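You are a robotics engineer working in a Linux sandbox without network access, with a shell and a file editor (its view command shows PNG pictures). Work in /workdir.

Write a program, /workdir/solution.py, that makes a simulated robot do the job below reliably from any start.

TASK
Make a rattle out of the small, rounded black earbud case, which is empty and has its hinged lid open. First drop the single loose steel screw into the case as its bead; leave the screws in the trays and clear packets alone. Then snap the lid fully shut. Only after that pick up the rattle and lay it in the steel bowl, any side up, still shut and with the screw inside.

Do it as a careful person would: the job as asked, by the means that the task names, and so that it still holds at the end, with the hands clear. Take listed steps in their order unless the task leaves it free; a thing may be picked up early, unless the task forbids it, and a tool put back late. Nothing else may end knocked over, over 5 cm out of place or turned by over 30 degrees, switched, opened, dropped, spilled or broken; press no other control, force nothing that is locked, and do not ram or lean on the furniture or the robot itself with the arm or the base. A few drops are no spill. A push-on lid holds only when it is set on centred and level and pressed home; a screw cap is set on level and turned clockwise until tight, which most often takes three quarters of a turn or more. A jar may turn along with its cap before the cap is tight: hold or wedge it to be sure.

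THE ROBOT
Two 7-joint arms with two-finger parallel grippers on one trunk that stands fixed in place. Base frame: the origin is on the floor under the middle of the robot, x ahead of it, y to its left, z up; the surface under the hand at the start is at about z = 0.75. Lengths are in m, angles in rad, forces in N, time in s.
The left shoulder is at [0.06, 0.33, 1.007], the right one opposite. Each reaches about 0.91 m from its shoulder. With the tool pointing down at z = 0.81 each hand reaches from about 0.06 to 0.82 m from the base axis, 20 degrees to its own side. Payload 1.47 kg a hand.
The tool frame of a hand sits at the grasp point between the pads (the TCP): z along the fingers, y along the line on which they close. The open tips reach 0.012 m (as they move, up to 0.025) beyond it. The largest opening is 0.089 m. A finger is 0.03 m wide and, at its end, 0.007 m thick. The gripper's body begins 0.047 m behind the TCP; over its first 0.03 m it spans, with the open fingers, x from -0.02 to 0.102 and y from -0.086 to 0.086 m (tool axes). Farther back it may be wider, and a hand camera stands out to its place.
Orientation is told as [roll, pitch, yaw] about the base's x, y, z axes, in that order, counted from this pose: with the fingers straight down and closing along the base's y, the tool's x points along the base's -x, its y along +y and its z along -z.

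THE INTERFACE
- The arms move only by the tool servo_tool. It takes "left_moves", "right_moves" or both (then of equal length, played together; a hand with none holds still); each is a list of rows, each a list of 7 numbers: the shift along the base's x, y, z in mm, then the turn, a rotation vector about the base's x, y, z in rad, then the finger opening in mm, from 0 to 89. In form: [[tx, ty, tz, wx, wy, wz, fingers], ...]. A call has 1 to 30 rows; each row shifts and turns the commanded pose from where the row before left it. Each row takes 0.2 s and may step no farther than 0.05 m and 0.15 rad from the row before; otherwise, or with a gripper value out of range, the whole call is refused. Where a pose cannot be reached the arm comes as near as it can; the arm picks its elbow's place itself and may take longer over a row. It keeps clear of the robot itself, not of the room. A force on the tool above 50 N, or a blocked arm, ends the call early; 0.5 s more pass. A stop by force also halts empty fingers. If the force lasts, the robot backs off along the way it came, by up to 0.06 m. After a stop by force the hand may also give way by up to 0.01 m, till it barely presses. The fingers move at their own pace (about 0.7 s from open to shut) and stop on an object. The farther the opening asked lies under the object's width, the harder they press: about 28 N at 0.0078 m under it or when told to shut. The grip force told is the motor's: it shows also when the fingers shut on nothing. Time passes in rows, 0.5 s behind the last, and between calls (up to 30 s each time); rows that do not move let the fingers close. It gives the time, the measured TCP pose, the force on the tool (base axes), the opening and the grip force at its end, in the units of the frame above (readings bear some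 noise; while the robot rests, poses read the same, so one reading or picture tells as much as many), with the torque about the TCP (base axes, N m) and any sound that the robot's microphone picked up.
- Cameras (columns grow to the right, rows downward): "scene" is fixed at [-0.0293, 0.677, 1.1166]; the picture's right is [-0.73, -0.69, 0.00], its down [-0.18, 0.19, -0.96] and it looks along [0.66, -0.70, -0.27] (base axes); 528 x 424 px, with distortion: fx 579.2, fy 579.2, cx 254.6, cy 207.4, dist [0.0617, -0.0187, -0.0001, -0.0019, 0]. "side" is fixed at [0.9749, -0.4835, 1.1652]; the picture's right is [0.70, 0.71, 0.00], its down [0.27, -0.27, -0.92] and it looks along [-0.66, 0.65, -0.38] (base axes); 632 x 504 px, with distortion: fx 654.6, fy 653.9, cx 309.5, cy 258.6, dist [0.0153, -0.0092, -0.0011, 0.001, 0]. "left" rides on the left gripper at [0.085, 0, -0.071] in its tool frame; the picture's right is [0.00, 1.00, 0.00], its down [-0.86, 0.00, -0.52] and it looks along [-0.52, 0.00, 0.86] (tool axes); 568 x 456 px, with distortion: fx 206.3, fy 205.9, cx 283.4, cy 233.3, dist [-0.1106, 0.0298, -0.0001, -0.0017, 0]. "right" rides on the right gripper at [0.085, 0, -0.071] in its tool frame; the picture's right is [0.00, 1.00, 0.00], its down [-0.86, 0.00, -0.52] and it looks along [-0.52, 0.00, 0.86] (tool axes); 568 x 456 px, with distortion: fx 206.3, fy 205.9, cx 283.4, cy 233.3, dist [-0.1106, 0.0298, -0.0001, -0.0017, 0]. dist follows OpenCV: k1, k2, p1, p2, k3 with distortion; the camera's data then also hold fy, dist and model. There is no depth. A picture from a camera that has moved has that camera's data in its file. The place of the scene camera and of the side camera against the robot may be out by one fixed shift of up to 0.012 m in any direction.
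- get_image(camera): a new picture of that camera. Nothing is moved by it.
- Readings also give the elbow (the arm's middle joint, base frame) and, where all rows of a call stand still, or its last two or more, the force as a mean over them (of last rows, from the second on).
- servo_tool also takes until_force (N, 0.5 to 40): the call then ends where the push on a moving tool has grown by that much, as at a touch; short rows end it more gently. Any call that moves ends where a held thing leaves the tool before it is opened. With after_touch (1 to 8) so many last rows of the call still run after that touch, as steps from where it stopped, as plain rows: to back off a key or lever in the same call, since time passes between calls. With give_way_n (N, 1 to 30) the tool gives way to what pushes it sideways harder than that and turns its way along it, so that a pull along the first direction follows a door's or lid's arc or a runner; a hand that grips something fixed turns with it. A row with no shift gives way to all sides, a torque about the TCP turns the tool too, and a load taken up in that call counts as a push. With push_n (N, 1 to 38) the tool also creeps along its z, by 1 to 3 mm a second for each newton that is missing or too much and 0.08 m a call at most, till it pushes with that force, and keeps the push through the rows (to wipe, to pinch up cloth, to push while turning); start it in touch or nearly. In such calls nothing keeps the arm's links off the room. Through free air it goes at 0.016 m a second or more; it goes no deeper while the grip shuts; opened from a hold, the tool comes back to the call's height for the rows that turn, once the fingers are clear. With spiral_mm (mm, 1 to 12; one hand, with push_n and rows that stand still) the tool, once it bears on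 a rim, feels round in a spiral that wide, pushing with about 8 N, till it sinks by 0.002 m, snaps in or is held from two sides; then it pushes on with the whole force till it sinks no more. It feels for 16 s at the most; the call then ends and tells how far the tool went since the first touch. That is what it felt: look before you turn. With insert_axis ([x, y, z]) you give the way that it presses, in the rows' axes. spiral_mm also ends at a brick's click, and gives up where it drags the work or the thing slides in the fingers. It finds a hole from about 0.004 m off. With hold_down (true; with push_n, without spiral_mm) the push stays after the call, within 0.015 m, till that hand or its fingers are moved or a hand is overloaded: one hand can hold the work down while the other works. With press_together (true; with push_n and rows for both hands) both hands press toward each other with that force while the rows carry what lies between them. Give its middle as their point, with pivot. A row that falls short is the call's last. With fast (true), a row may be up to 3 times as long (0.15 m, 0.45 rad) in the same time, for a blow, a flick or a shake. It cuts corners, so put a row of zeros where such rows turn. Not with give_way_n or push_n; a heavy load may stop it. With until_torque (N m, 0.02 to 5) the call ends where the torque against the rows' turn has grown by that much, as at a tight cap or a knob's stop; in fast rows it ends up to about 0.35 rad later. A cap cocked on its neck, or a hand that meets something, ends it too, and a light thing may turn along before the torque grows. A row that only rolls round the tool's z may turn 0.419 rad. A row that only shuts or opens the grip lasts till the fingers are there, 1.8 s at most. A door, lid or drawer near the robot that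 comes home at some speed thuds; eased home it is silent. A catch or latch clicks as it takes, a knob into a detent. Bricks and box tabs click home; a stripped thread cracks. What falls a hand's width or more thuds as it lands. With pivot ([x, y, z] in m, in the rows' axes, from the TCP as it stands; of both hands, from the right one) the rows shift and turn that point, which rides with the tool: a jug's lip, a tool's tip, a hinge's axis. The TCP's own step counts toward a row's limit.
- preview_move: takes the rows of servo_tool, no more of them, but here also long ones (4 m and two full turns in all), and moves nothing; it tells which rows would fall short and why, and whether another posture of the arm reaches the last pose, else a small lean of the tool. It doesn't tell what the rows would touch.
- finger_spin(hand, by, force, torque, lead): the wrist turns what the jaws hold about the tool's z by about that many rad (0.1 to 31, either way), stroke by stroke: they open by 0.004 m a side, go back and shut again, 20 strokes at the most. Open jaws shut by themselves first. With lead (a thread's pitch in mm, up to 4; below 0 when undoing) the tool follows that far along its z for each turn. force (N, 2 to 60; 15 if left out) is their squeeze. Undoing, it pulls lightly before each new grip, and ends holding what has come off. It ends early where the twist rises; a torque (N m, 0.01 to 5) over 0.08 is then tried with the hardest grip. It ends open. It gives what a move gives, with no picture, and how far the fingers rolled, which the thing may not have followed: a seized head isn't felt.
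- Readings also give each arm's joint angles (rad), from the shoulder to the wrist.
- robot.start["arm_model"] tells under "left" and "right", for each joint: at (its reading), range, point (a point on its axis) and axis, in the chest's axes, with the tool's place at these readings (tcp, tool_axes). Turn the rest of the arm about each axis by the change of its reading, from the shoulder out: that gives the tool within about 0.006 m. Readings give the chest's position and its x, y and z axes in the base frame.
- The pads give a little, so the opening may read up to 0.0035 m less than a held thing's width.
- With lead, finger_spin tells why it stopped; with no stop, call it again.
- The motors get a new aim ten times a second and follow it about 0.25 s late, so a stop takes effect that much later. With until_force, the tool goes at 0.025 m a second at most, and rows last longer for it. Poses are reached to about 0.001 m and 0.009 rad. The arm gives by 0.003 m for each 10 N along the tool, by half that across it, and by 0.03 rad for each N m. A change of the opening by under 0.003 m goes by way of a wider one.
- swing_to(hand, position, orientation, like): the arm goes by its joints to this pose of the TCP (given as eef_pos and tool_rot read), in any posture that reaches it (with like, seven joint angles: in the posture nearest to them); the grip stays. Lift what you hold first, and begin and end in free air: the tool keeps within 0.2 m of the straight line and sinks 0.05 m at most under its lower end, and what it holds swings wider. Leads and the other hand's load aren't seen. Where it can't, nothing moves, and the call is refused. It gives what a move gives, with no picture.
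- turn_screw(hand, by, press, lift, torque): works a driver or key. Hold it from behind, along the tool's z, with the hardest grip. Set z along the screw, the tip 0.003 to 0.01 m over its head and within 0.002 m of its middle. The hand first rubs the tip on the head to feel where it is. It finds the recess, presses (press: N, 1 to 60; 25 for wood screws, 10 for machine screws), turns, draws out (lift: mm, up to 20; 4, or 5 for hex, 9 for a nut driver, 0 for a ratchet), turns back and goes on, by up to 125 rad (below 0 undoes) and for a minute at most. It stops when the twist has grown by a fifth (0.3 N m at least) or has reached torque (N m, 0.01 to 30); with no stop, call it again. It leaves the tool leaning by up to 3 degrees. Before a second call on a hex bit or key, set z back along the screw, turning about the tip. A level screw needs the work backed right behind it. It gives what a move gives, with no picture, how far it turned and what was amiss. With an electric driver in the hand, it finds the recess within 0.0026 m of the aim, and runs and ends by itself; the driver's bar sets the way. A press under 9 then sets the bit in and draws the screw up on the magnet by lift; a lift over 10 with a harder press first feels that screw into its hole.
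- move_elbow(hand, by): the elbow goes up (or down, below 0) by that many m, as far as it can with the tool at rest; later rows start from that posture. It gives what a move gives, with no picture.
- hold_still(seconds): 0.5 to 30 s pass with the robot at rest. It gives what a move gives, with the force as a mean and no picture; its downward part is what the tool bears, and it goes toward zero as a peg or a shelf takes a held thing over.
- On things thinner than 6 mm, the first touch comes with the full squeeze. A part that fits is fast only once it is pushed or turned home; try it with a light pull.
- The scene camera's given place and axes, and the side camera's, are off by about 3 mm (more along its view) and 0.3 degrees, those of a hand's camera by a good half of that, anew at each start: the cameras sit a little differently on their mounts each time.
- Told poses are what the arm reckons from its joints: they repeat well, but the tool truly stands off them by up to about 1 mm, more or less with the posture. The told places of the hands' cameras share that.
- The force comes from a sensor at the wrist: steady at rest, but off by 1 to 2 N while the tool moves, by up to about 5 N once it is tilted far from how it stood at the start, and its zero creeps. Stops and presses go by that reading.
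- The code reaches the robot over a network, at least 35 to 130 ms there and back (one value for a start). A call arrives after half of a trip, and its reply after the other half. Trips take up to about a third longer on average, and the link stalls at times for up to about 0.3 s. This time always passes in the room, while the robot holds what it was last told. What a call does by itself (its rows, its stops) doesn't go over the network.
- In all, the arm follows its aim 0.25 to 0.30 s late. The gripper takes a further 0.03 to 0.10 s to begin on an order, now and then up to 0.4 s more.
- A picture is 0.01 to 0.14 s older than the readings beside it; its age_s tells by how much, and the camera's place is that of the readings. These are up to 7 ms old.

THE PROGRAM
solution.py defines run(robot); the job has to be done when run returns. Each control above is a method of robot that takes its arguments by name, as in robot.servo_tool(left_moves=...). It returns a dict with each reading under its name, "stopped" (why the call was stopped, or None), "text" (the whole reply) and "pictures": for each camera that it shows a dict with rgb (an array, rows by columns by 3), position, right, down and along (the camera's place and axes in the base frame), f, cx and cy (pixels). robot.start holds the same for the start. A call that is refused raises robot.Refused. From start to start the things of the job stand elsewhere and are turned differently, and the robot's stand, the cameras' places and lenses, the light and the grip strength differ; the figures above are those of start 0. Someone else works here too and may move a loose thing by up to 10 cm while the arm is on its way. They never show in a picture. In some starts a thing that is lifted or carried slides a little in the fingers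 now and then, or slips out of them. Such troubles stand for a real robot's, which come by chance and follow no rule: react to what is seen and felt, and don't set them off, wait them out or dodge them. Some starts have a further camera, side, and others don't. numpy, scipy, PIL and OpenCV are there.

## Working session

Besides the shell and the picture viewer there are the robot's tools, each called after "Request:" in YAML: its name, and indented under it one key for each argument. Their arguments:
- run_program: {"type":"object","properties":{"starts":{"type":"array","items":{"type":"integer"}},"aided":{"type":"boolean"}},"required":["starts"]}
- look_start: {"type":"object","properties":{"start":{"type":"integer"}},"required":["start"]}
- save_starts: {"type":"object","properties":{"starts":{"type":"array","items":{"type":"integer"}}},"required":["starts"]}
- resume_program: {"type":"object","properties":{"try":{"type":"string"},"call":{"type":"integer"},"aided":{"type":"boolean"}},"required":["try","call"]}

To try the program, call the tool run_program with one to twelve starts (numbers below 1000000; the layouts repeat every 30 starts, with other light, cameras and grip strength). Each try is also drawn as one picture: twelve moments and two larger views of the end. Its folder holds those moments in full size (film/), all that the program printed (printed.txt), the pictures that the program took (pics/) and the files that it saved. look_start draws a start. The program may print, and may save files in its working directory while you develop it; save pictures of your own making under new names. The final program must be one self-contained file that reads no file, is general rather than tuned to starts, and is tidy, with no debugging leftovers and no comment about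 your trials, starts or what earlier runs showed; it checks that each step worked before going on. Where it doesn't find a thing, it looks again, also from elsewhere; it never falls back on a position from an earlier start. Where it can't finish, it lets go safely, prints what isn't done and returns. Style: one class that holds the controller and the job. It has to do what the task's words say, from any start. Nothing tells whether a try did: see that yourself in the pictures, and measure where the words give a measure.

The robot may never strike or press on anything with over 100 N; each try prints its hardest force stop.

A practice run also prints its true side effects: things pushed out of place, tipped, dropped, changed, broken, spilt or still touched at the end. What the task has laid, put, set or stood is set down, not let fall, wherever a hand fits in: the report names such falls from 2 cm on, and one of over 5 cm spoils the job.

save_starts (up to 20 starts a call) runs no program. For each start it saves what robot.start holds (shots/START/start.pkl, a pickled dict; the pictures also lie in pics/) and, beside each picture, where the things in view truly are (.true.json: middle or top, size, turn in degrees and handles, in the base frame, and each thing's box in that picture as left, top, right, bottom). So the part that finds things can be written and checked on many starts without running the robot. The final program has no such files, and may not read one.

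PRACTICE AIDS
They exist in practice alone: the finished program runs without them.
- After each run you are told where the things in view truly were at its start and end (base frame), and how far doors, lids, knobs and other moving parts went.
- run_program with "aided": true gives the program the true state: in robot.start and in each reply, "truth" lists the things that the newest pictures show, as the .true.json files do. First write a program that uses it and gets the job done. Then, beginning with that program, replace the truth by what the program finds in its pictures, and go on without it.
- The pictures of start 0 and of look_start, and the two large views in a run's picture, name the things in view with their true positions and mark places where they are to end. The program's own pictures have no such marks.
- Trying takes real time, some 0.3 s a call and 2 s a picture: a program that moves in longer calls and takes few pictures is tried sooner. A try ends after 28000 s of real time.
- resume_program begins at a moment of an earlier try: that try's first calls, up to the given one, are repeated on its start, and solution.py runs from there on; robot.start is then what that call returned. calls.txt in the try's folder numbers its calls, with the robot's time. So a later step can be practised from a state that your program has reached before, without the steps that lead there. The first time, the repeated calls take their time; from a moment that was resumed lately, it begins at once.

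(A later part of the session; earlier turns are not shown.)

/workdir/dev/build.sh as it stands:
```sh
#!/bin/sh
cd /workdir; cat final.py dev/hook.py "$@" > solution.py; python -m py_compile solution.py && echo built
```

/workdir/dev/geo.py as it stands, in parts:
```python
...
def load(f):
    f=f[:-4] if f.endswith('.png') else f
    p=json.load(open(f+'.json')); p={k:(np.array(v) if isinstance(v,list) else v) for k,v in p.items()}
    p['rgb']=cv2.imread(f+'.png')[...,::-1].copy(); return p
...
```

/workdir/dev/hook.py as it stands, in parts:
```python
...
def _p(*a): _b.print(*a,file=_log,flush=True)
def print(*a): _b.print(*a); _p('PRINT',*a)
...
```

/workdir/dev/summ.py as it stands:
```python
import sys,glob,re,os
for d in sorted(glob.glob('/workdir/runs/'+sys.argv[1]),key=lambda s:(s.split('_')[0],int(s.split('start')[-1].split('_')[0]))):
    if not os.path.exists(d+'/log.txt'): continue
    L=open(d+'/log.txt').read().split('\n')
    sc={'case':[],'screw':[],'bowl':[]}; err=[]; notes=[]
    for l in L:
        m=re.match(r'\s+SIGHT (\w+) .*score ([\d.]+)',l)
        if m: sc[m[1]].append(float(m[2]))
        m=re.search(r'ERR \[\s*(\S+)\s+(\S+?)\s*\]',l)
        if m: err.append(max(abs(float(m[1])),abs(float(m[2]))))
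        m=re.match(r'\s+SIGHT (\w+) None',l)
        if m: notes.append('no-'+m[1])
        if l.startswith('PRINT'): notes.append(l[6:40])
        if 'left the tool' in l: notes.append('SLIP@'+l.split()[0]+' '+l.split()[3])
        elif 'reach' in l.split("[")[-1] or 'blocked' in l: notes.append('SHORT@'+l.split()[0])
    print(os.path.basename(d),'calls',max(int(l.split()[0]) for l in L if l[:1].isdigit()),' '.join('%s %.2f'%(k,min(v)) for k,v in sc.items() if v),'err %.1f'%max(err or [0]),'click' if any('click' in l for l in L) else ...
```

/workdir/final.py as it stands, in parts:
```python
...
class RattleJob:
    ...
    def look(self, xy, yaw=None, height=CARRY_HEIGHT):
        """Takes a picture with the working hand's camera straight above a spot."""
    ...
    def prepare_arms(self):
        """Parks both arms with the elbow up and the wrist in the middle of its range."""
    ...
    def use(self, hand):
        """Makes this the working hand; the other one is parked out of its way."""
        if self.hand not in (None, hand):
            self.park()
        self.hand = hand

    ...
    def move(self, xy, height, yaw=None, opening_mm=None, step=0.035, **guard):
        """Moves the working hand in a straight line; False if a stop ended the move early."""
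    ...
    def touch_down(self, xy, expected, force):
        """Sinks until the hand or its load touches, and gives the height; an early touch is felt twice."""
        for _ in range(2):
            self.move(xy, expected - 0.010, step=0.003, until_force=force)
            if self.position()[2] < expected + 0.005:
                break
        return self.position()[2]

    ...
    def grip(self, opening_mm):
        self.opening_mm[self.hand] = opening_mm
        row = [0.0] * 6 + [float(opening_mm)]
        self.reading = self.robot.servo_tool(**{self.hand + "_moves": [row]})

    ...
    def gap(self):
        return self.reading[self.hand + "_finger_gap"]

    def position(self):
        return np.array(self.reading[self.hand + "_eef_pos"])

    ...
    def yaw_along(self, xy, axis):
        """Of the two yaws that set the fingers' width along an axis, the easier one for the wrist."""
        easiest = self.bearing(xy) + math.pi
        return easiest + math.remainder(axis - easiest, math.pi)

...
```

```bash
cd /workdir; python dev/summ.py '008*'; awk '$1>=17 && $1<=52 || /PRINT|SIGHT screw/' runs/008_start18/log.txt | grep -v -e PIC -e 'SIGHT case' -e GUESS -e bowl | sed -e 's/J \[[^]]*\]//' -e 's/load_screw>//' | cut -c1-260 | head -44; grep ONCASE runs/008_start28/log.txt | cut -c1-160; python - <<'E'
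import pickle
L=pickle.load(open('runs/008_start28/log.pkl','rb'))
for e in L[-3:]: print(e['n'],e['T']['screw']['centre'],e['T']['earbud case']['centre'])
E
```

```text
008_start13 calls 62 case 0.83 screw 10.23 bowl 0.61 err 2.5 click ['The rattle lies shut in the bowl.']
008_start14 calls 66 case 0.79 screw 14.99 bowl 0.55 err 3.0 click ['The rattle lies shut in the bowl.']
008_start15 calls 62 case 0.83 screw 23.14 bowl 0.62 err 2.5 click ['The rattle lies shut in the bowl.']
008_start17 calls 66 case 0.82 screw 22.15 bowl 0.49 err 2.6 click ['The rattle lies shut in the bowl.']
008_start18 calls 88 case 0.84 screw 31.73 bowl 0.58 err 2.2 click ['SLIP@24 load_screw>pick_screw>rise>move', 'The screw was not gripped.', 'SLIP@35 load_screw>pick_screw>rise>move', 'The screw was not gripped.', 'The rattle lies shut in the bowl.']
008_start19 calls 66 case 0.84 screw 18.83 bowl 0.52 err 2.3 click ['The rattle lies shut in the bowl.']
008_start20 calls 68 case 0.81 screw 21.46 bowl 0.64 err 2.0 click ['SHORT@51', 'The rattle lies shut in the bowl.']
008_start27 calls 62 case 0.82 screw 12.88 bowl 0.63 err 2.5 click ['The rattle lies shut in the bowl.']
008_start28 calls 68 case 0.80 screw 28.32 bowl 0.61 err 3.3 click ['The rattle lies shut in the bowl.']
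008_start29 calls 62 case 0.83 screw 30.92 bowl 0.64 err 2.5 click ['The rattle lies shut in the bowl.']
17 35.9 r find>examine>look>move [0.3373, -0.1738, 0.8548] [-0.007, 0.002, -2.634] F [-0.4, 0.4, -0.5] gap 0.0  
   SIGHT screw [ 0.4095 -0.1335] 30 score 33.42  ERR [-0.5  0.5] 0
19 37.4 r pick_screw>move [0.41, -0.1334, 0.8555] [0.002, -0.004, -2.62] F [0.2, 0.1, -0.2] gap 0.0199  
20 38.4 r pick_screw>move [0.4097, -0.1338, 0.8154] [0.0, 0.003, -2.62] F [0.1, -0.1, -0.1] gap 0.0199  
21 42.0 r pick_screw>touch_down>move [0.4095, -0.1338, 0.7755] [0.0, 0.002, -2.62] F [-0.2, 0.2, 0.8] gap 0.0199  ['stopped in row 15 (right hand): the force on the tool changed by as much as was asked; the commanded pose now ']
22 42.9 r pick_screw>move [0.4098, -0.1335, 0.7757] [0.002, -0.003, -2.618] F [0.1, 0.2, 0.2] gap 0.0199  
23 43.9 r pick_screw>grip [0.4114, -0.1323, 0.7795] [0.002, 0.002, -2.618] F [0.1, 0.2, 5.8] gap 0.0  ['stops so far: 1, the hardest at 50 N', 'stopped in row 1 (right hand): the force on the tool passed its limit at 50 N (the readings are from after the']
24 45.0 r pick_screw>rise>move [0.4099, -0.1329, 0.7916] [0.004, -0.002, -2.618] F [-0.1, -0.2, -0.2] gap 0.0  ['stops so far: 1, the hardest at 50 N', 'stopped in row 3 (right hand): the held thing left the tool; the commanded pose is now the measured one']
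25 46.0 r pick_screw>rise>move [0.4104, -0.1326, 0.8541] [-0.002, 0.002, -2.618] F [0.2, 0.5, -0.6] gap 0.0  ['stops so far: 1, the hardest at 50 N']
PRINT The screw was not gripped.
26 46.9 r find>examine>look>move [0.4704, -0.1497, 0.8547] [-0.002, -0.002, -2.726] F [0.3, 0.4, 0.3] gap 0.0  ['stops so far: 1, the hardest at 50 N']
28 48.8 r find>examine>look>move [0.3355, -0.1753, 0.8551] [0.006, 0.002, -2.637] F [-0.2, 0.5, 0.1] gap 0.0  ['stops so far: 1, the hardest at 50 N']
   SIGHT screw [ 0.409  -0.1335] 30 score 31.73  ERR [-1.   0.5] 0
30 50.2 r pick_screw>move [0.4097, -0.1334, 0.8552] [-0.002, -0.007, -2.618] F [0.0, 0.7, -0.3] gap 0.0199  ['stops so far: 1, the hardest at 50 N']
31 51.2 r pick_screw>move [0.4083, -0.1343, 0.8144] [-0.003, 0.002, -2.616] F [0.1, 0.1, -0.3] gap 0.0199  ['stops so far: 1, the hardest at 50 N']
32 54.9 r pick_screw>touch_down>move [0.4084, -0.1342, 0.7755] [-0.003, 0.002, -2.618] F [-0.3, 0.2, 0.4] gap 0.0199  ['stops so far: 1, the hardest at 50 N', 'stopped in row 15 (right hand): the force on the tool changed by as much as was asked; the commanded
33 55.7 r pick_screw>move [0.409, -0.1333, 0.7757] [0.007, -0.003, -2.618] F [-0.5, 0.2, -0.1] gap 0.0199  ['stops so far: 1, the hardest at 50 N']
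34 56.9 r pick_screw>grip [0.4111, -0.1325, 0.7795] [0.009, 0.003, -2.618] F [0.1, 0.4, 6.4] gap 0.0  ['stops so far: 1, the hardest at 50 N']
35 57.9 r pick_screw>rise>move [0.4089, -0.1331, 0.7881] [0.002, 0.003, -2.618] F [-0.1, 0.5, 0.0] gap 0.0  ['stops so far: 1, the hardest at 50 N', 'stopped in row 3 (right hand): the held thing left the tool; the commanded pose is now the measured one']
36 59.0 r pick_screw>rise>move [0.4102, -0.133, 0.8545] [0.0, 0.003, -2.618] F [0.2, 0.4, -0.1] gap 0.0  ['stops so far: 1, the hardest at 50 N']
PRINT The screw was not gripped.
37 60.2 r find>examine>look>move [0.4723, -0.1498, 0.8539] [0.002, -0.005, -2.726] F [-0.1, 0.5, -0.5] gap 0.0  ['stops so far: 1, the hardest at 50 N']
39 62.0 r find>examine>look>move [0.3338, -0.1752, 0.8552] [-0.002, 0.002, -2.629] F [0.2, 0.2, -0.4] gap 0.0  ['stops so far: 1, the hardest at 50 N']
   SIGHT screw [ 0.408  -0.1335] 30 score 32.74  ERR [0.  1.5] -2
41 63.5 r pick_screw>move [0.4084, -0.1339, 0.8552] [-0.005, -0.004, -2.622] F [-0.2, -0.1, -0.4] gap 0.0199  ['stops so far: 1, the hardest at 50 N']
42 64.6 r pick_screw>move [0.4079, -0.1332, 0.8152] [0.003, -0.002, -2.621] F [-0.3, 0.3, 0.0] gap 0.0199  ['stops so far: 1, the hardest at 50 N']
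43 68.2 r pick_screw>touch_down>move [0.4077, -0.1333, 0.7757] [0.002, 0.007, -2.621] F [0.2, 0.3, -0.5] gap 0.0199  ['stops so far: 1, the hardest at 50 N', 'stopped in row 15 (right hand): the force on the tool changed by as much as was asked; the commanded 
44 69.0 r pick_screw>move [0.4078, -0.1334, 0.7757] [-0.005, -0.003, -2.622] F [-0.1, -0.4, 0.7] gap 0.0199  ['stops so far: 1, the hardest at 50 N']
45 70.0 r pick_screw>grip [0.4081, -0.1334, 0.7764] [-0.005, -0.003, -2.622] F [0.2, 0.2, -0.1] gap 0.0053  ['stops so far: 1, the hardest at 50 N']
46 71.8 r pick_screw>rise>move [0.408, -0.1333, 0.8551] [0.003, -0.002, -2.621] F [0.3, 0.3, -0.3] gap 0.0053  ['stops so far: 1, the hardest at 50 N']
47 73.0 r drop_screw>find_in_passing>look>move [0.4917, -0.1776, 0.8552] [-0.004, 0.005, -2.319] F [0.1, 0.5, -0.1] gap 0.0053  ['stops so far: 1, the hardest at 50 N']
49 74.7 r drop_screw>move [0.5412, -0.1074, 0.8551] [0.007, -0.002, -2.32] F [0.1, 0.6, -0.3] gap 0.0053  ['stops so far: 1, the hardest at 50 N']
50 75.7 r drop_screw>move [0.5406, -0.109, 0.8094] [-0.002, 0.004, -2.321] F [0.1, 0.3, 0.0] gap 0.0053  ['stops so far: 1, the hardest at 50 N']
51 77.1 r drop_screw>move [0.5407, -0.108, 0.7963] [-0.002, -0.007, -2.321] F [0.1, 0.3, -0.4] gap 0.0053  ['stops so far: 1, the hardest at 50 N']
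52 78.1 r drop_screw>grip [0.5407, -0.108, 0.7963] [-0.002, -0.007, -2.321] F [0.0, -0.1, -0.2] gap 0.0128  ['stops so far: 1, the hardest at 50 N']
   ONCASE None [0.522, 0.189, 0.752] {'right': np.complex128(0.00358434875672673+0.0005635450287518632j)}
   ONCASE namespace(xy=array([ 0.49306392, -0.10667266]), turn=6.7929293363107135, ground=0.767, inside=True) [0.493, -0.107, 0.761] {'right': np.complex128(0.0
52 [0.495, -0.107, 0.761] [0.501, -0.117, 0.76]
59 [0.5, 0.206, 0.839] [0.504, 0.216, 0.838]
66 [0.503, 0.29, 0.765] [0.507, 0.301, 0.764]
```

```bash
cd /workdir && python - <<'E'
import glob,re
for d in sorted(glob.glob('runs/00[78]*')):
    L=[l for l in open(d+'/log.txt') if 'pick_screw' in l]
    for i,l in enumerate(L):
        if 'pick_screw>grip' in l:
            z=[float(re.search(r'\[\S+ \S+ (\S+)\]',x)[1]) for x in L[i-2:i+1]]
            print(d[9:],z,re.search(r'F (\[.*?\])',L[i-2])[1],re.search(r'F (\[.*?\]) gap (\S+)',l).groups())
E
grep -h 'reach' runs/008_start20/log.txt | cut -c1-330; grep -n -i 'grip' runs/008_start18/calls.txt | head -3; sed -n 20,24p runs/008_start18/calls.txt | cut -c1-200
cat > dev/x1.py <<'E'
class _X(_Dev):
    def run(s):
        import random
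        s.prepare_arms(); s.use('right'); T=s.robot.T
        sc=np.array(T['screw']['centre'][:2]); s.look(sc)
        V=[(0.0005,[0]),(None,[0]),(-0.001,[0]),(0.0005,[3]),(None,[3]),(None,[9,2])]
        res={i:[] for i in range(len(V))}
        for rep in range(5):
            for i,(dz,gs) in enumerate(V):
                t=T['screw']; sc=np.array(t['centre'][:2]); a=math.radians(t['yaw'])
                sc=sc+np.array([random.uniform(-1,1),random.uniform(-1,1)])*0.001
                s.move(sc,0.79,s.yaw_along(sc,a),opening_mm=20)
                z=s.touch_down(sc,0.775,2)
                if dz is not None: s.move(sc,z+dz)
                z1=s.position()[2]; st=False
                for g in gs: s.grip(g); st=st or bool(s.reading['stopped'])
                z2=s.position()[2]; f=s.reading['right_grip_force']; g1=s.gap()
                s.move(sc,z+0.004); g2=s.gap()
                res[i].append('%+.1f/%+.1f g%.1f>%.1f f%.0f%s'%((z1-z)*1000,(z2-z1)*1000,g1*1000,g2*1000,f,' STOP' if st else ''))
                s.move(sc,z+0.001); s.grip(20); s.move(sc,0.80); s.robot.get_image(camera='right')
        for i in res: _b.print(V[i],res[i])
_JOB=_X
E
dev/build.sh dev/x1.py
```

```text
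start16 [0.7751, 0.7751, 0.7751] [-0.5, -0.3, 0.5] ('[-0.2, -0.3, 0.1]', '0.0052')
start13 [0.775, 0.7749, 0.7749] [-0.7, -0.3, 1.9] ('[-0.1, -0.1, -0.1]', '0.006')
start14 [0.7752, 0.7753, 0.7753] [0.2, -0.4, 0.7] ('[0.2, -0.1, 0.0]', '0.0059')
start15 [0.7758, 0.7758, 0.7758] [0.1, 0.0, 0.0] ('[0.2, -0.2, -0.2]', '0.006')
start17 [0.7749, 0.775, 0.7755] [-0.3, 0.4, 0.6] ('[0.2, 0.7, 1.6]', '0.0051')
start18 [0.7755, 0.7757, 0.7795] [-0.2, 0.2, 0.8] ('[0.1, 0.2, 5.8]', '0.0')
start18 [0.7755, 0.7757, 0.7795] [-0.3, 0.2, 0.4] ('[0.1, 0.4, 6.4]', '0.0')
start18 [0.7757, 0.7757, 0.7764] [0.2, 0.3, -0.5] ('[0.2, 0.2, -0.1]', '0.0053')
start19 [0.7755, 0.7755, 0.7764] [0.1, 0.0, 0.5] ('[0.0, 0.1, 0.9]', '0.0052')
start20 [0.7755, 0.7754, 0.7754] [0.2, -0.1, 0.4] ('[-0.2, -0.1, -0.2]', '0.006')
start27 [0.7744, 0.7744, 0.7754] [0.3, 0.0, 0.7] ('[-0.2, -0.6, 1.6]', '0.0053')
start28 [0.7753, 0.7754, 0.7754] [0.1, 0.2, 0.3] ('[-0.2, -0.5, 0.2]', '0.006')
start29 [0.7754, 0.7757, 0.7762] [-0.3, -0.1, 0.7] ('[-0.4, 0.2, 1.6]', '0.0053')
51 95.6 l examine>calibrate>look>move [0.5621, -0.1835, 0.8548] [0.004, 0.007, -2.119] F [-0.1, 0.3, 0.3] gap 0.0 J [0.8, 1.3, 0.1, 0.4, -0.1, 1.5, 1.8] ['left hand out of reach, approached as far as the arm can: row 15 (row 15: the arm is stretched; short by 0.011']
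20 38.4 s servo_tool
21 42.0 s servo_tool
22 42.9 s servo_tool
23 43.9 s servo_tool
24 45.0 s servo_tool
built
```

Request:
run_program:
  starts: [18]
  aided: true

```text
start 18: the program ran to its end; ended at 297 s after 273 calls; force stops 0; side effects: screw on the floor; screw was dropped, not set down; picture: runs/009_start18/film.png
truly, at the start (base frame, m): screw middle [0.41, -0.134, 0.752], turned 30.0 degrees; earbud case middle [0.549, -0.117, 0.76], turned -42.0 degrees; earbud case lid middle [0.57, -0.094, 0.789], turned to 100.0 degrees (shut 0.0, open 100.0); steel bowl middle [0.553, 0.237, 0.773], turned -158.0 degrees; blanking plate middle [0.604, 0.024, 0.768], turned 180.0 degrees; blanking plate middle [0.668, 0.035, 0.782], turned -97.0 degrees; blanking plate middle [0.653, 0.027, 0.766], turned 37.0 degrees; blanking plate middle [0.656, 0.0, 0.765], turned -180.0 degrees; jute sacking middle [0.674, -0.344, 0.76], its own corners [[0.472, -0.115, 0.753], [0.569, -0.646, 0.752], [0.899, -0.586, 0.754], [0.796, -0.077, 0.754]], 70% lying open; green bottle cap middle [0.641, -0.038, 0.762], turned -90.0 degrees; blanking plate middle [0.692, 0.039, 0.764], turned -97.0 degrees; black phone middle [0.649, -0.149, 0.759], turned -71.0 degrees; fennel sachet middle [0.655, -0.039, 0.754], its own corners [[0.614, -0.004, 0.754], [0.614, -0.074, 0.754], [0.695, -0.074, 0.754], [0.695, -0.004, 0.754]], 100% lying open; blanking plate middle [0.726, 0.011, 0.774], turned 152.0 degrees; socket insert middle [0.721, 0.022, 0.76], turned 7.0 degrees; piano switch rocker middle [0.779, 0.223, 0.771], turned to 0.0 degrees (shut 0.0, open 10.0)
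truly, at the end (base frame, m): screw middle [0.119, 0.253, 0.002], turned -78.0 degrees; earbud case middle [0.549, -0.117, 0.76], turned -42.0 degrees; earbud case lid middle [0.57, -0.094, 0.789], turned to 100.0 degrees (shut 0.0, open 100.0); steel bowl middle [0.553, 0.237, 0.773], turned -158.0 degrees; green card scrap middle [0.66, 0.534, 0.753], its own corners [[0.631, 0.55, 0.753], [0.666, 0.501, 0.753], [0.689, 0.518, 0.752], [0.654, 0.566, 0.754]], 100% lying open; clear wrapper middle [0.684, 0.425, 0.754], its own corners [[0.713, 0.368, 0.752], [0.73, 0.467, 0.752], [0.66, 0.483, 0.755], [0.635, 0.386, 0.752]], 98% lying open
truly, parts that move: earbud case lid turns from 0 (shut) to 100 (open) degrees: 100 at the start, 100 to 100 on the way, 100 at the end; piano switch rocker turns from 0 (shut) to 10 (open) degrees: 0 at the start, 0 to 0 on the way, 0 at the end
(0.0005, [0]) ['+0.0/+0.4 g5.3>5.3 f27', '-0.2/+0.0 g6.1>6.1 f27', '+0.2/+0.0 g0.0>0.0 f23', '+1.1/+0.0 g0.0>0.0 f21', '+0.0/+0.0 g0.0>0.0 f23']
(None, [0]) ['+0.0/+0.0 g5.3>5.3 f26', '+0.0/-0.1 g6.1>6.1 f27', '+0.0/+0.0 g0.0>0.0 f22', '+0.0/-0.1 g0.0>0.0 f23', '+0.0/+0.0 g0.0>0.0 f23']
(-0.001, [0]) ['-0.1/-0.4 g6.1>6.1 f26', '+0.1/-0.4 g5.3>5.3 f27', '+0.0/-0.7 g0.0>0.0 f22', '-0.6/+0.1 g0.0>0.0 f23', '+0.0/+0.0 g0.0>0.0 f23']
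(0.0005, [3]) ['-0.1/+0.1 g5.3>5.3 f26', '-0.3/+0.4 g5.3>5.3 f26', '-0.2/+0.0 g4.0>4.0 f0', '+0.0/+0.0 g4.0>4.0 f0', '+0.0/+0.0 g4.0>4.0 f0']
(None, [3]) ['+0.0/-0.1 g6.1>6.1 f27', '+0.0/-0.4 g4.0>4.0 f0 STOP', '+0.0/+0.0 g3.6>3.6 f0', '+0.0/+0.0 g4.0>4.0 f0', '+0.0/+0.0 g4.0>4.0 f0']
(None, [9, 2]) ['+0.0/+0.0 g5.3>5.3 f27', '+0.0/-0.1 g2.1>2.1 f0', '+0.0/+0.0 g1.3>1.3 f0', '+0.0/+0.0 g2.1>2.1 f0', '+0.0/+0.0 g1.7>1.7 f0']
```

```bash
cd /workdir && python - <<'E'
import pickle
L=pickle.load(open('runs/009_start18/log.pkl','rb'))
for e in L[:14]: t=e['T']['screw']; print(e['n'],t['centre'],t['yaw'],t['tilt'])
E
awk '$1>=88 && $1<=99' runs/009_start18/log.txt | sed -e 's/J \[[^]]*\]//' -e 's/<module>>//' | cut -c1-250
```

```text
4 [0.41, -0.134, 0.752] 30.0 5
13 [0.409, -0.133, 0.752] 32.0 5
21 [0.41, -0.135, 0.752] 30.0 5
30 [0.409, -0.135, 0.752] 30.0 5
39 [0.408, -0.134, 0.752] 32.0 5
47 [0.408, -0.135, 0.752] 33.0 5
56 [0.409, -0.134, 0.752] 35.0 5
65 [0.409, -0.134, 0.752] 36.0 5
73 [0.408, -0.135, 0.752] 37.0 5
82 [0.408, -0.135, 0.752] 39.0 5
91 [0.407, -0.136, 0.752] 43.0 5
99 [0.396, -0.125, 0.78] 43.0 25
108 [0.387, -0.113, 0.78] 43.0 23
117 [0.377, -0.102, 0.779] 43.0 23
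88 89.5 r move [0.408, -0.1364, 0.7764] [0.0, -0.004, -2.459] F [0.3, 0.2, -0.3] gap 0.0053  
89 90.6 r grip [0.4081, -0.1363, 0.7765] [0.0, -0.004, -2.459] F [0.5, 0.3, -0.2] gap 0.0199  
90 91.4 r move [0.4081, -0.1349, 0.8003] [0.001, 0.0, -2.457] F [0.2, 0.2, -0.2] gap 0.0199  
91 PIC _run_code><module>
92 92.3 r move [0.4063, -0.1352, 0.7902] [0.002, 0.0, -2.392] F [0.1, 0.1, -0.1] gap 0.0199  
93 94.2 r touch_down>move [0.4063, -0.1355, 0.7757] [0.0, 0.0, -2.392] F [0.0, 0.0, -0.4] gap 0.0199  ['stopped in row 7 (right hand): the force on the tool changed by as much as was asked; the commanded pose now l']
94 95.8 r grip [0.4065, -0.1364, 0.7753] [0.0, -0.002, -2.392] F [0.2, -0.1, -0.4] gap 0.004  ['stopped in row 1 (right hand): the held thing left the tool; the commanded pose is now the measured one']
95 96.6 r move [0.4068, -0.1361, 0.7799] [0.0, 0.0, -2.392] F [0.0, -0.1, -0.3] gap 0.004  
96 97.4 r move [0.4057, -0.1355, 0.776] [0.0, -0.002, -2.392] F [-0.1, 0.4, -0.6] gap 0.004  
97 98.4 r grip [0.4064, -0.1362, 0.776] [0.0, -0.002, -2.392] F [0.3, 0.2, -0.5] gap 0.0199  
98 99.2 r move [0.4055, -0.1358, 0.8004] [0.002, 0.002, -2.392] F [-0.1, 0.2, -0.4] gap 0.0199  
99 PIC _run_code><module>
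```

```bash
cd /workdir
cat > dev/x2.py <<'E'
class _X(_Dev):
    def run(s):
        import random
        s.prepare_arms(); s.use('right'); T=s.robot.T
        home=np.array(T['screw']['centre'][:2]); s.look(home)
        V=VARIANTS
        res={i:[] for i in range(len(V))}; end=False
        for rep in range(REPS):
            for i,(dz,g0,gs,turn) in enumerate(V):
                t=T['screw']; sc=np.array(t['centre'][:2]); a=math.radians(t['yaw']+turn+random.uniform(-4,4))
                if abs(t['centre'][2]-0.752)>0.002 or np.linalg.norm(sc-home)>0.06: res[last][-1]+=' LOST%s'%t['centre']; end=True; break
                sc=sc+np.array([random.uniform(-1,1),random.uniform(-1,1)])*0.0012
                s.move(sc,0.784,s.yaw_along(sc,a),opening_mm=g0)
                z=s.touch_down(sc,0.775,2)
                if dz is not None: s.move(sc,z+dz)
                f1=s.reading['right_wrist_force'][2]; z1=s.position()[2]; st=False
                for g in gs: s.grip(g); st=st or bool(s.reading['stopped'])
                z2=s.position()[2]; f2=s.reading['right_wrist_force'][2]; gf=s.reading['right_grip_force']
                s.move(sc,z+0.005); g2=s.gap(); t=T['screw']
                res[i].append('F%.0f>%.0f up%+.1f g%.1f f%.0f z%.0f%s'%(f1,f2,(z2-z1)*1000,g2*1000,gf,(t['centre'][2]-0.752)*1000,' STOP' if st else ''))
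                s.move(sc,z+0.0012); s.grip(g0); s.move(sc,0.786); last=i
            if end: break
        for i in res: _p('RES',V[i],len(res[i]),' | '.join(res[i]))
_JOB=_X
E
cat > dev/x2a.py <<'E'
REPS=12
VARIANTS=[(0.0005,20,[0],0),(-0.002,20,[0],0),(-0.004,20,[0],0),(-0.002,20,[9,0],0),(-0.001,28,[15],90)]
E
dev/build.sh dev/x2.py dev/x2a.py
```

```text
built
```

Request:
run_program:
  starts: [18,21]
  aided: true

```text
start 18: the program ran to its end; ended at 555 s after 496 calls; force stops 0; side effects: none; picture: runs/010_start18/film.png
truly, at the start (base frame, m): screw middle [0.41, -0.134, 0.752], turned 30.0 degrees; earbud case middle [0.549, -0.117, 0.76], turned -42.0 degrees; earbud case lid middle [0.57, -0.094, 0.789], turned to 100.0 degrees (shut 0.0, open 100.0); steel bowl middle [0.553, 0.237, 0.773], turned -158.0 degrees; blanking plate middle [0.604, 0.024, 0.768], turned 180.0 degrees; blanking plate middle [0.668, 0.035, 0.782], turned -97.0 degrees; blanking plate middle [0.653, 0.027, 0.766], turned 37.0 degrees; blanking plate middle [0.656, 0.0, 0.765], turned -180.0 degrees; jute sacking middle [0.674, -0.344, 0.76], its own corners [[0.472, -0.115, 0.753], [0.569, -0.646, 0.752], [0.899, -0.586, 0.754], [0.796, -0.077, 0.754]], 70% lying open; green bottle cap middle [0.641, -0.038, 0.762], turned -90.0 degrees; blanking plate middle [0.692, 0.039, 0.764], turned -97.0 degrees; black phone middle [0.649, -0.149, 0.759], turned -71.0 degrees; fennel sachet middle [0.655, -0.039, 0.754], its own corners [[0.614, -0.004, 0.754], [0.614, -0.074, 0.754], [0.695, -0.074, 0.754], [0.695, -0.004, 0.754]], 100% lying open; blanking plate middle [0.726, 0.011, 0.774], turned 152.0 degrees; socket insert middle [0.721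, 0.022, 0.76], turned 7.0 degrees; piano switch rocker middle [0.779, 0.223, 0.771], turned to 0.0 degrees (shut 0.0, open 10.0)
truly, at the end (base frame, m): screw middle [0.403, -0.164, 0.752], turned 37.0 degrees; earbud case middle [0.549, -0.117, 0.76], turned -42.0 degrees; earbud case lid middle [0.57, -0.094, 0.789], turned to 100.0 degrees (shut 0.0, open 100.0); steel bowl middle [0.553, 0.237, 0.773], turned -158.0 degrees; black phone middle [0.649, -0.149, 0.759], turned -71.0 degrees; green bottle cap middle [0.641, -0.038, 0.762], turned -90.0 degrees; blanking plate middle [0.604, 0.024, 0.768], turned 180.0 degrees; fennel sachet middle [0.655, -0.039, 0.754], its own corners [[0.614, -0.004, 0.754], [0.614, -0.074, 0.754], [0.695, -0.074, 0.754], [0.695, -0.004, 0.754]], 100% lying open; blanking plate middle [0.656, 0.0, 0.765], turned -180.0 degrees; blanking plate middle [0.653, 0.027, 0.766], turned 37.0 degrees; jute sacking middle [0.674, -0.344, 0.76], its own corners [[0.472, -0.115, 0.753], [0.569, -0.646, 0.752], [0.899, -0.586, 0.754], [0.796, -0.077, 0.754]], 70% lying open; blanking plate middle [0.668, 0.035, 0.782], turned -97.0 degrees; small oil bottle middle [0.753, -0.104, 0.765], turned 111.0 degrees; blanking plate middle [0.692, 0.039, 0.764], turned -97.0 degrees; blanking plate middle [0.726, 0.011, 0.774], turned 152.0 degrees; socket insert middle [0.721, 0.022, 0.76], turned 7.0 degrees
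truly, parts that move: earbud case lid turns from 0 (shut) to 100 (open) degrees: 100 at the start, 100 to 100 on the way, 100 at the end; piano switch rocker turns from 0 (shut) to 10 (open) degrees: 0 at the start, 0 to 0 on the way, 0 at the end

start 21: the program ran to its end; ended at 482 s after 406 calls; force stops 0; side effects: screw is still touched; picture: runs/010_start21/film.png
truly, at the start (base frame, m): screw middle [0.391, -0.136, 0.752], turned 41.0 degrees; earbud case middle [0.499, -0.117, 0.76], turned -42.0 degrees; earbud case lid middle [0.52, -0.094, 0.789], turned to 100.0 degrees (shut 0.0, open 100.0); steel bowl middle [0.424, 0.299, 0.773], turned 180.0 degrees; blanking plate middle [0.554, 0.024, 0.768], turned 180.0 degrees; blanking plate middle [0.618, 0.035, 0.782], turned -97.0 degrees; blanking plate middle [0.603, 0.027, 0.766], turned 37.0 degrees; blanking plate middle [0.606, 0.0, 0.765], turned -180.0 degrees; blanking plate middle [0.642, 0.039, 0.764], turned -97.0 degrees; green bottle cap middle [0.591, -0.038, 0.762], turned -90.0 degrees; fennel sachet middle [0.605, -0.039, 0.754], its own corners [[0.564, -0.004, 0.754], [0.564, -0.074, 0.754], [0.645, -0.074, 0.754], [0.645, -0.004, 0.754]], 100% lying open; blanking plate middle [0.676, 0.011, 0.774], turned 152.0 degrees; socket insert middle [0.671, 0.022, 0.76], turned 7.0 degrees; piano switch rocker middle [0.729, 0.223, 0.771], turned to 0.0 degrees (shut 0.0, open 10.0); black phone middle [0.599, -0.149, 0.759], turned -71.0 degrees; wrapped piano switch middle [0.729, 0.223, 0.761], turned 105.0 degrees
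truly, at the end (base frame, m): screw middle [0.396, -0.162, 0.773], turned 35.0 degrees; earbud case middle [0.499, -0.117, 0.76], turned -42.0 degrees; earbud case lid middle [0.52, -0.094, 0.789], turned to 100.0 degrees (shut 0.0, open 100.0); steel bowl middle [0.424, 0.299, 0.773], turned 180.0 degrees; black phone middle [0.599, -0.149, 0.759], turned -71.0 degrees; green bottle cap middle [0.591, -0.038, 0.762], turned -90.0 degrees; blanking plate middle [0.554, 0.024, 0.768], turned 180.0 degrees; fennel sachet middle [0.605, -0.039, 0.754], its own corners [[0.564, -0.004, 0.754], [0.564, -0.074, 0.754], [0.645, -0.074, 0.754], [0.645, -0.004, 0.754]], 100% lying open; blanking plate middle [0.606, 0.0, 0.765], turned -180.0 degrees; blanking plate middle [0.603, 0.027, 0.766], turned 37.0 degrees; blanking plate middle [0.618, 0.035, 0.782], turned -97.0 degrees; jute sacking middle [0.624, -0.344, 0.76], its own corners [[0.422, -0.115, 0.753], [0.519, -0.646, 0.752], [0.849, -0.586, 0.754], [0.746, -0.077, 0.754]], 70% lying open; small oil bottle middle [0.703, -0.104, 0.765], turned 111.0 degrees; blanking plate middle [0.642, 0.039, 0.764], turned -97.0 degrees; blanking plate middle [0.676, 0.011, 0.774], turned 152.0 degrees; socket insert middle [0.671, 0.022, 0.76], turned 7.0 degrees
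truly, parts that move: earbud case lid turns from 0 (shut) to 100 (open) degrees: 100 at the start, 100 to 100 on the way, 100 at the end; piano switch rocker turns from 0 (shut) to 10 (open) degrees: 0 at the start, 0 to 0 on the way, 0 at the end
```

```bash
cd /workdir && grep -h RES runs/010*/log.txt
```

```text
RES (0.0005, 20, [0], 0) 12 F-0>2 up+0.3 g5.3 f26 z4 | F-0>-0 up+0.0 g5.3 f27 z7 | F-0>-0 up+0.0 g5.3 f27 z6 | F0>-0 up-0.1 g5.3 f27 z7 | F-0>-0 up+0.0 g5.3 f26 z6 | F-0>-1 up+0.1 g5.3 f27 z7 | F-1>-1 up+0.0 g5.3 f27 z6 | F-0>-1 up+0.0 g5.3 f26 z9 | F-0>-1 up+0.1 g5.3 f27 z6 | F-0>1 up+0.7 g5.3 f27 z4 | F-0>-1 up+0.0 g5.3 f26 z7 | F-0>-1 up+0.0 g6.1 f26 z6
RES (-0.002, 20, [0], 0) 12 F5>3 up-0.4 g5.3 f27 z5 | F5>4 up-0.5 g6.1 f27 z5 | F4>4 up-0.3 g5.3 f26 z5 | F4>4 up-0.4 g5.3 f26 z4 | F5>4 up-0.5 g5.3 f27 z4 | F3>3 up-0.5 g5.3 f26 z4 | F5>4 up-0.4 g5.3 f26 z9 | F4>3 up-0.3 g5.3 f27 z4 | F4>4 up-0.5 g5.3 f26 z4 | F4>3 up-0.4 g5.3 f26 z4 | F2>3 up-0.5 g5.3 f27 z4 | F4>4 up-0.7 g5.3 f27 z5
RES (-0.004, 20, [0], 0) 12 F8>8 up-0.3 g6.1 f27 z2 | F10>9 up-0.4 g6.1 f27 z2 | F10>10 up-0.5 g5.3 f27 z2 | F10>9 up-0.5 g5.3 f15 z2 | F10>9 up-0.2 g6.1 f27 z4 | F10>9 up-0.6 g5.3 f26 z2 | F9>8 up-0.2 g5.3 f27 z2 | F10>9 up-0.5 g5.3 f16 z3 | F8>8 up-0.4 g5.3 f27 z2 | F9>8 up-0.4 g5.3 f27 z2 | F10>8 up-0.2 g5.3 f16 z2 | F8>8 up-0.4 g5.3 f26 z2
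RES (-0.002, 20, [9, 0], 0) 12 F5>5 up-0.8 g6.1 f27 z5 | F4>5 up-0.5 g5.3 f26 z11 | F6>5 up-0.5 g5.3 f25 z4 | F5>4 up-0.3 g5.3 f26 z4 | F4>5 up-0.6 g5.3 f27 z4 | F3>5 up-0.6 g5.3 f27 z4 | F4>4 up-0.3 g5.3 f26 z4 | F4>5 up+0.0 g5.3 f26 z4 | F3>4 up-0.4 g5.3 f26 z4 | F4>4 up-0.5 g5.3 f16 z4 | F3>4 up-0.5 g5.3 f26 z4 | F3>3 up-0.1 g6.1 f26 z5
RES (-0.001, 28, [15], 90) 12 F3>3 up+0.3 g18.1 f10 z3 | F2>3 up+0.2 g18.1 f12 z3 | F3>3 up+0.3 g18.1 f10 z4 | F2>3 up+0.3 g18.1 f10 z3 | F2>2 up+0.2 g18.1 f10 z3 | F2>3 up+0.0 g18.1 f11 z7 | F2>2 up+0.4 g18.1 f11 z4 | F2>2 up+0.1 g18.1 f11 z5 | F2>2 up+0.3 g18.1 f10 z3 | F2>2 up+0.4 g18.1 f11 z4 | F1>2 up+0.4 g18.1 f11 z4 | F2>2 up+0.1 g18.1 f11 z4
RES (0.0005, 20, [0], 0) 10 F1>2 up+0.5 g5.2 f23 z5 | F0>0 up+0.0 g2.9 f20 z7 | F1>0 up+0.0 g5.9 f22 z6 | F0>0 up-0.1 g5.9 f23 z6 | F0>0 up+0.0 g5.9 f23 z6 | F0>0 up+0.0 g5.9 f23 z6 | F1>0 up+0.0 g5.2 f23 z6 | F1>0 up-0.1 g5.9 f23 z7 | F0>0 up+0.2 g5.2 f23 z5 | F0>1 up+0.0 g5.2 f22 z6
RES (-0.002, 20, [0], 0) 10 F5>5 up-0.3 g5.2 f23 z4 | F4>4 up-0.4 g5.9 f23 z5 | F4>6 up-0.4 g5.9 f23 z4 | F5>4 up-0.4 g5.2 f23 z4 | F4>4 up-0.6 g5.2 f22 z5 | F5>4 up-0.2 g5.2 f22 z5 | F5>4 up-0.3 g5.2 f22 z4 | F5>6 up-0.5 g5.9 f23 z5 | F5>5 up-0.3 g5.2 f23 z4 | F5>4 up-0.4 g5.9 f23 z5
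RES (-0.004, 20, [0], 0) 10 F10>10 up-0.4 g5.2 f12 z2 | F10>10 up-0.5 g5.9 f23 z2 | F10>9 up-0.1 g5.9 f22 z2 | F10>9 up-0.4 g5.9 f23 z2 | F10>9 up-0.3 g5.9 f16 z2 | F10>9 up-0.4 g5.2 f23 z2 | F10>9 up-0.3 g5.2 f23 z2 | F11>8 up-0.2 g5.9 f23 z3 | F10>9 up-0.5 g5.2 f23 z2 | F12>10 up-0.2 g5.9 f23 z2
RES (-0.002, 20, [9, 0], 0) 10 F5>4 up-0.6 g5.2 f23 z4 | F5>5 up-0.4 g5.9 f24 z4 | F5>4 up-0.6 g5.9 f23 z4 | F5>5 up-0.2 g5.9 f23 z4 | F6>5 up-0.4 g5.9 f22 z3 | F4>5 up-0.4 g5.2 f1 z4 | F6>5 up-0.4 g5.2 f23 z3 | F4>5 up-0.5 g5.2 f23 z5 | F6>5 up-0.4 g5.2 f22 z4 | F5>4 up-0.9 g0.0 f18 z14 LOST[0.396, -0.162, 0.773]
RES (-0.001, 28, [15], 90) 9 F2>5 up+0.0 g18.0 f8 z4 | F3>3 up+0.3 g18.0 f9 z3 | F3>4 up+0.3 g18.0 f9 z4 | F3>3 up+0.3 g18.0 f9 z4 | F3>4 up+0.0 g18.0 f9 z3 | F2>3 up+0.4 g18.0 f9 z3 | F2>4 up+0.2 g18.0 f10 z3 | F2>3 up-0.1 g18.0 f8 z4 | F3>3 up+0.4 g18.0 f8 z3
```

```bash
cd /workdir
cat > dev/x3.py <<'E'
class _X(_Dev):
    def run(s):
        import random
        s.prepare_arms(); s.use('right'); T=s.robot.T
        home=np.array(T['screw']['centre'][:2]); s.look(home)
        V=[(-0.001,15),(-0.002,15),(-0.002,13),(-0.002,16.5)]
        res={i:[] for i in range(len(V))}; end=False
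        for rep in range(9):
            for i,(dz,g) in enumerate(V):
                t=T['screw']; sc=np.array(t['centre'][:2]); e=random.uniform(-9,9); a=math.radians(t['yaw']+90+e)
                if abs(t['centre'][2]-0.752)>0.003 or np.linalg.norm(sc-home)>0.08: res[last][-1]+=' LOST%s'%t['centre']; end=True; break
                sc=sc+np.array([random.uniform(-1,1),random.uniform(-1,1)])*0.002
                s.move(sc,0.786,s.yaw_along(sc,a),opening_mm=28)
                z=s.touch_down(sc,0.775,2)
                s.move(sc,z+dz); s.grip(g); st=bool(s.reading['stopped']); g1=s.gap(); gf=s.reading['right_grip_force']
                ok=s.move(sc+[0.0,0.0],0.83,step=0.015); ok2=s.move(home+[0.03,0.04],0.83,s.reading['right_tool_rot'][2]+0.4*(-1)**i)
                t=T['screw']; d=(np.array(t['centre'])-s.position())*1000
                res[i].append('e%.0f g%.1f>%.1f f%.0f z%.0f%s'%(e,g1*1000,s.gap()*1000,gf,d[2]+25,' STOP%d%d%d'%(st,not ok,not ok2) if st or not ok or not ok2 else ''))
                s.move(home,z+0.002); s.grip(24); s.move(home,0.79); last=i
            if end: break
        for i in res: _p('RES',V[i],len(res[i]),' | '.join(res[i]))
_JOB=_X
E
dev/build.sh dev/x3.py
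```

```text
built
```

Request:
run_program:
  starts: [18,8]
  aided: true

```text
start 18: the program ran to its end; ended at 426 s after 328 calls; force stops 0; side effects: none; picture: runs/011_start18/film.png
truly, at the start (base frame, m): screw middle [0.41, -0.134, 0.752], turned 30.0 degrees; earbud case middle [0.549, -0.117, 0.76], turned -42.0 degrees; earbud case lid middle [0.57, -0.094, 0.789], turned to 100.0 degrees (shut 0.0, open 100.0); steel bowl middle [0.553, 0.237, 0.773], turned -158.0 degrees; blanking plate middle [0.604, 0.024, 0.768], turned 180.0 degrees; blanking plate middle [0.668, 0.035, 0.782], turned -97.0 degrees; blanking plate middle [0.653, 0.027, 0.766], turned 37.0 degrees; blanking plate middle [0.656, 0.0, 0.765], turned -180.0 degrees; jute sacking middle [0.674, -0.344, 0.76], its own corners [[0.472, -0.115, 0.753], [0.569, -0.646, 0.752], [0.899, -0.586, 0.754], [0.796, -0.077, 0.754]], 70% lying open; green bottle cap middle [0.641, -0.038, 0.762], turned -90.0 degrees; blanking plate middle [0.692, 0.039, 0.764], turned -97.0 degrees; black phone middle [0.649, -0.149, 0.759], turned -71.0 degrees; fennel sachet middle [0.655, -0.039, 0.754], its own corners [[0.614, -0.004, 0.754], [0.614, -0.074, 0.754], [0.695, -0.074, 0.754], [0.695, -0.004, 0.754]], 100% lying open; blanking plate middle [0.726, 0.011, 0.774], turned 152.0 degrees; socket insert middle [0.721, 0.022, 0.76], turned 7.0 degrees; piano switch rocker middle [0.779, 0.223, 0.771], turned to 0.0 degrees (shut 0.0, open 10.0)
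truly, at the end (base frame, m): screw middle [0.41, -0.135, 0.752], turned 24.0 degrees; earbud case middle [0.549, -0.117, 0.76], turned -42.0 degrees; earbud case lid middle [0.57, -0.094, 0.789], turned to 100.0 degrees (shut 0.0, open 100.0); steel bowl middle [0.553, 0.237, 0.773], turned -158.0 degrees; black phone middle [0.649, -0.149, 0.759], turned -71.0 degrees; blanking plate middle [0.604, 0.024, 0.768], turned 180.0 degrees; green bottle cap middle [0.641, -0.038, 0.762], turned -90.0 degrees; fennel sachet middle [0.655, -0.039, 0.754], its own corners [[0.614, -0.004, 0.754], [0.614, -0.074, 0.754], [0.695, -0.074, 0.754], [0.695, -0.004, 0.754]], 100% lying open; blanking plate middle [0.656, 0.0, 0.765], turned -180.0 degrees; blanking plate middle [0.653, 0.027, 0.766], turned 37.0 degrees; blanking plate middle [0.668, 0.035, 0.782], turned -97.0 degrees; blanking plate middle [0.692, 0.039, 0.764], turned -97.0 degrees; jute sacking middle [0.674, -0.344, 0.76], its own corners [[0.472, -0.115, 0.753], [0.569, -0.646, 0.752], [0.899, -0.586, 0.754], [0.796, -0.077, 0.754]], 70% lying open; small oil bottle middle [0.753, -0.104, 0.765], turned 111.0 degrees; blanking plate middle [0.726, 0.011, 0.774], turned 152.0 degrees; socket insert middle [0.721, 0.022, 0.76], turned 7.0 degrees
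truly, parts that move: earbud case lid turns from 0 (shut) to 100 (open) degrees: 100 at the start, 100 to 100 on the way, 100 at the end; piano switch rocker turns from 0 (shut) to 10 (open) degrees: 0 at the start, 0 to 0 on the way, 0 at the end

start 8: the program ran to its end; ended at 481 s after 328 calls; force stops 0; side effects: none; picture: runs/011_start8/film.png
truly, at the start (base frame, m): screw middle [0.418, -0.042, 0.752], turned 180.0 degrees; earbud case middle [0.499, -0.167, 0.76], turned -42.0 degrees; earbud case lid middle [0.52, -0.144, 0.789], turned to 100.0 degrees (shut 0.0, open 100.0); steel bowl middle [0.453, 0.189, 0.773], turned 140.0 degrees; blanking plate middle [0.554, -0.026, 0.768], turned 180.0 degrees; blanking plate middle [0.618, -0.015, 0.782], turned -97.0 degrees; blanking plate middle [0.603, -0.023, 0.766], turned 37.0 degrees; blanking plate middle [0.606, -0.05, 0.765], turned -180.0 degrees; green bottle cap middle [0.591, -0.088, 0.762], turned -90.0 degrees; blanking plate middle [0.642, -0.011, 0.764], turned -97.0 degrees; fennel sachet middle [0.605, -0.089, 0.754], its own corners [[0.564, -0.054, 0.754], [0.564, -0.124, 0.754], [0.645, -0.124, 0.754], [0.645, -0.054, 0.754]], 100% lying open; blanking plate middle [0.676, -0.039, 0.774], turned 152.0 degrees; socket insert middle [0.671, -0.028, 0.76], turned 7.0 degrees; piano switch rocker middle [0.729, 0.173, 0.771], turned to 0.0 degrees (shut 0.0, open 10.0); black phone middle [0.599, -0.199, 0.759], turned -71.0 degrees; wrapped piano switch middle [0.729, 0.173, 0.761], turned 105.0 degrees
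truly, at the end (base frame, m): screw middle [0.419, -0.043, 0.752], turned -154.0 degrees; earbud case middle [0.499, -0.167, 0.76], turned -42.0 degrees; earbud case lid middle [0.52, -0.144, 0.789], turned to 100.0 degrees (shut 0.0, open 100.0); steel bowl middle [0.453, 0.189, 0.773], turned 140.0 degrees; blanking plate middle [0.554, -0.026, 0.768], turned 180.0 degrees; green bottle cap middle [0.591, -0.088, 0.762], turned -90.0 degrees; blanking plate middle [0.603, -0.023, 0.766], turned 37.0 degrees; blanking plate middle [0.606, -0.05, 0.765], turned -180.0 degrees; fennel sachet middle [0.605, -0.089, 0.754], its own corners [[0.564, -0.054, 0.754], [0.564, -0.124, 0.754], [0.645, -0.124, 0.754], [0.645, -0.054, 0.754]], 100% lying open; blanking plate middle [0.618, -0.015, 0.782], turned -97.0 degrees; blanking plate middle [0.642, -0.011, 0.764], turned -97.0 degrees; black phone middle [0.599, -0.199, 0.759], turned -71.0 degrees; socket insert middle [0.671, -0.028, 0.76], turned 7.0 degrees; blanking plate middle [0.676, -0.039, 0.774], turned 152.0 degrees; small oil bottle middle [0.703, -0.154, 0.765], turned 111.0 degrees; pink string middle [0.722, -0.109, 0.754]
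truly, parts that move: earbud case lid turns from 0 (shut) to 100 (open) degrees: 100 at the start, 100 to 100 on the way, 100 at the end; piano switch rocker turns from 0 (shut) to 10 (open) degrees: 0 at the start, 0 to 0 on the way, 0 at the end
```

```bash
cd /workdir && grep -h RES runs/011*/log.txt
```

```text
RES (-0.001, 15) 9 e8 g18.1>18.1 f11 z2 | e3 g18.1>18.1 f11 z2 | e5 g18.1>18.1 f10 z2 | e-7 g18.1>18.1 f11 z1 | e-8 g18.1>18.1 f11 z2 | e8 g18.1>18.1 f11 z3 | e-8 g18.1>18.1 f12 z2 | e2 g18.1>18.1 f12 z1 | e-6 g18.1>18.1 f10 z1
RES (-0.002, 15) 9 e8 g18.1>18.1 f10 z1 | e-6 g18.1>18.1 f11 z2 | e6 g18.1>18.1 f10 z1 | e2 g18.1>18.1 f11 z2 | e6 g18.1>18.1 f11 z1 | e6 g18.1>18.1 f11 z3 | e-1 g18.1>18.1 f11 z1 | e-2 g18.1>18.1 f11 z2 | e-8 g18.1>18.1 f11 z2
RES (-0.002, 13) 9 e-8 g18.5>18.5 f16 z2 | e9 g18.1>18.1 f18 z2 | e-2 g18.1>18.1 f18 z3 | e-4 g18.1>18.1 f19 z1 | e6 g18.1>18.1 f16 z2 | e-4 g18.1>18.1 f19 z1 | e-6 g18.1>18.1 f16 z1 | e-6 g18.1>18.1 f16 z2 | e-2 g18.1>18.1 f17 z2
RES (-0.002, 16.5) 9 e-5 g18.1>18.1 f6 z2 | e-6 g18.1>18.1 f4 z1 | e6 g18.1>18.1 f4 z2 | e1 g18.1>18.1 f7 z1 | e6 g18.1>18.1 f6 z1 | e-7 g18.1>18.1 f5 z1 | e1 g18.1>18.1 f4 z2 | e-8 g18.1>18.1 f4 z2 | e1 g18.1>18.1 f4 z2
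RES (-0.001, 15) 9 e-4 g17.9>17.9 f12 z2 | e9 g17.9>17.9 f10 z2 | e-4 g17.9>17.9 f12 z2 | e7 g17.9>17.9 f11 z2 | e6 g17.9>17.9 f11 z2 | e4 g17.9>17.9 f12 z1 | e7 g17.9>17.9 f11 z2 | e-4 g17.9>17.9 f12 z2 | e0 g17.9>17.9 f11 z2
RES (-0.002, 15) 9 e4 g17.9>17.9 f11 z1 | e7 g17.9>17.9 f10 z2 | e-3 g17.9>17.9 f11 z2 | e0 g17.9>17.9 f11 z2 | e2 g17.9>17.9 f10 z2 | e2 g17.9>17.9 f10 z2 | e5 g17.9>17.9 f12 z2 | e8 g17.9>17.9 f11 z2 | e-2 g17.9>17.9 f10 z2
RES (-0.002, 13) 9 e6 g17.9>17.9 f16 z2 | e0 g17.9>17.9 f18 z2 | e-3 g17.9>17.9 f18 z2 | e-2 g17.9>17.9 f16 z1 | e7 g17.9>17.9 f16 z1 | e-9 g18.2>18.2 f16 z1 | e2 g17.9>17.9 f18 z2 | e-8 g17.9>17.9 f18 z1 | e-7 g17.9>17.9 f17 z2
RES (-0.002, 16.5) 9 e1 g17.9>17.9 f5 z1 | e-3 g17.9>17.9 f5 z2 | e3 g17.9>17.9 f5 z1 | e-6 g17.9>17.9 f4 z1 | e1 g17.9>17.9 f5 z1 | e-5 g17.9>17.9 f6 z2 | e4 g17.9>17.9 f5 z2 | e1 g17.9>17.9 f6 z2 | e0 g17.9>17.9 f4 z2
```

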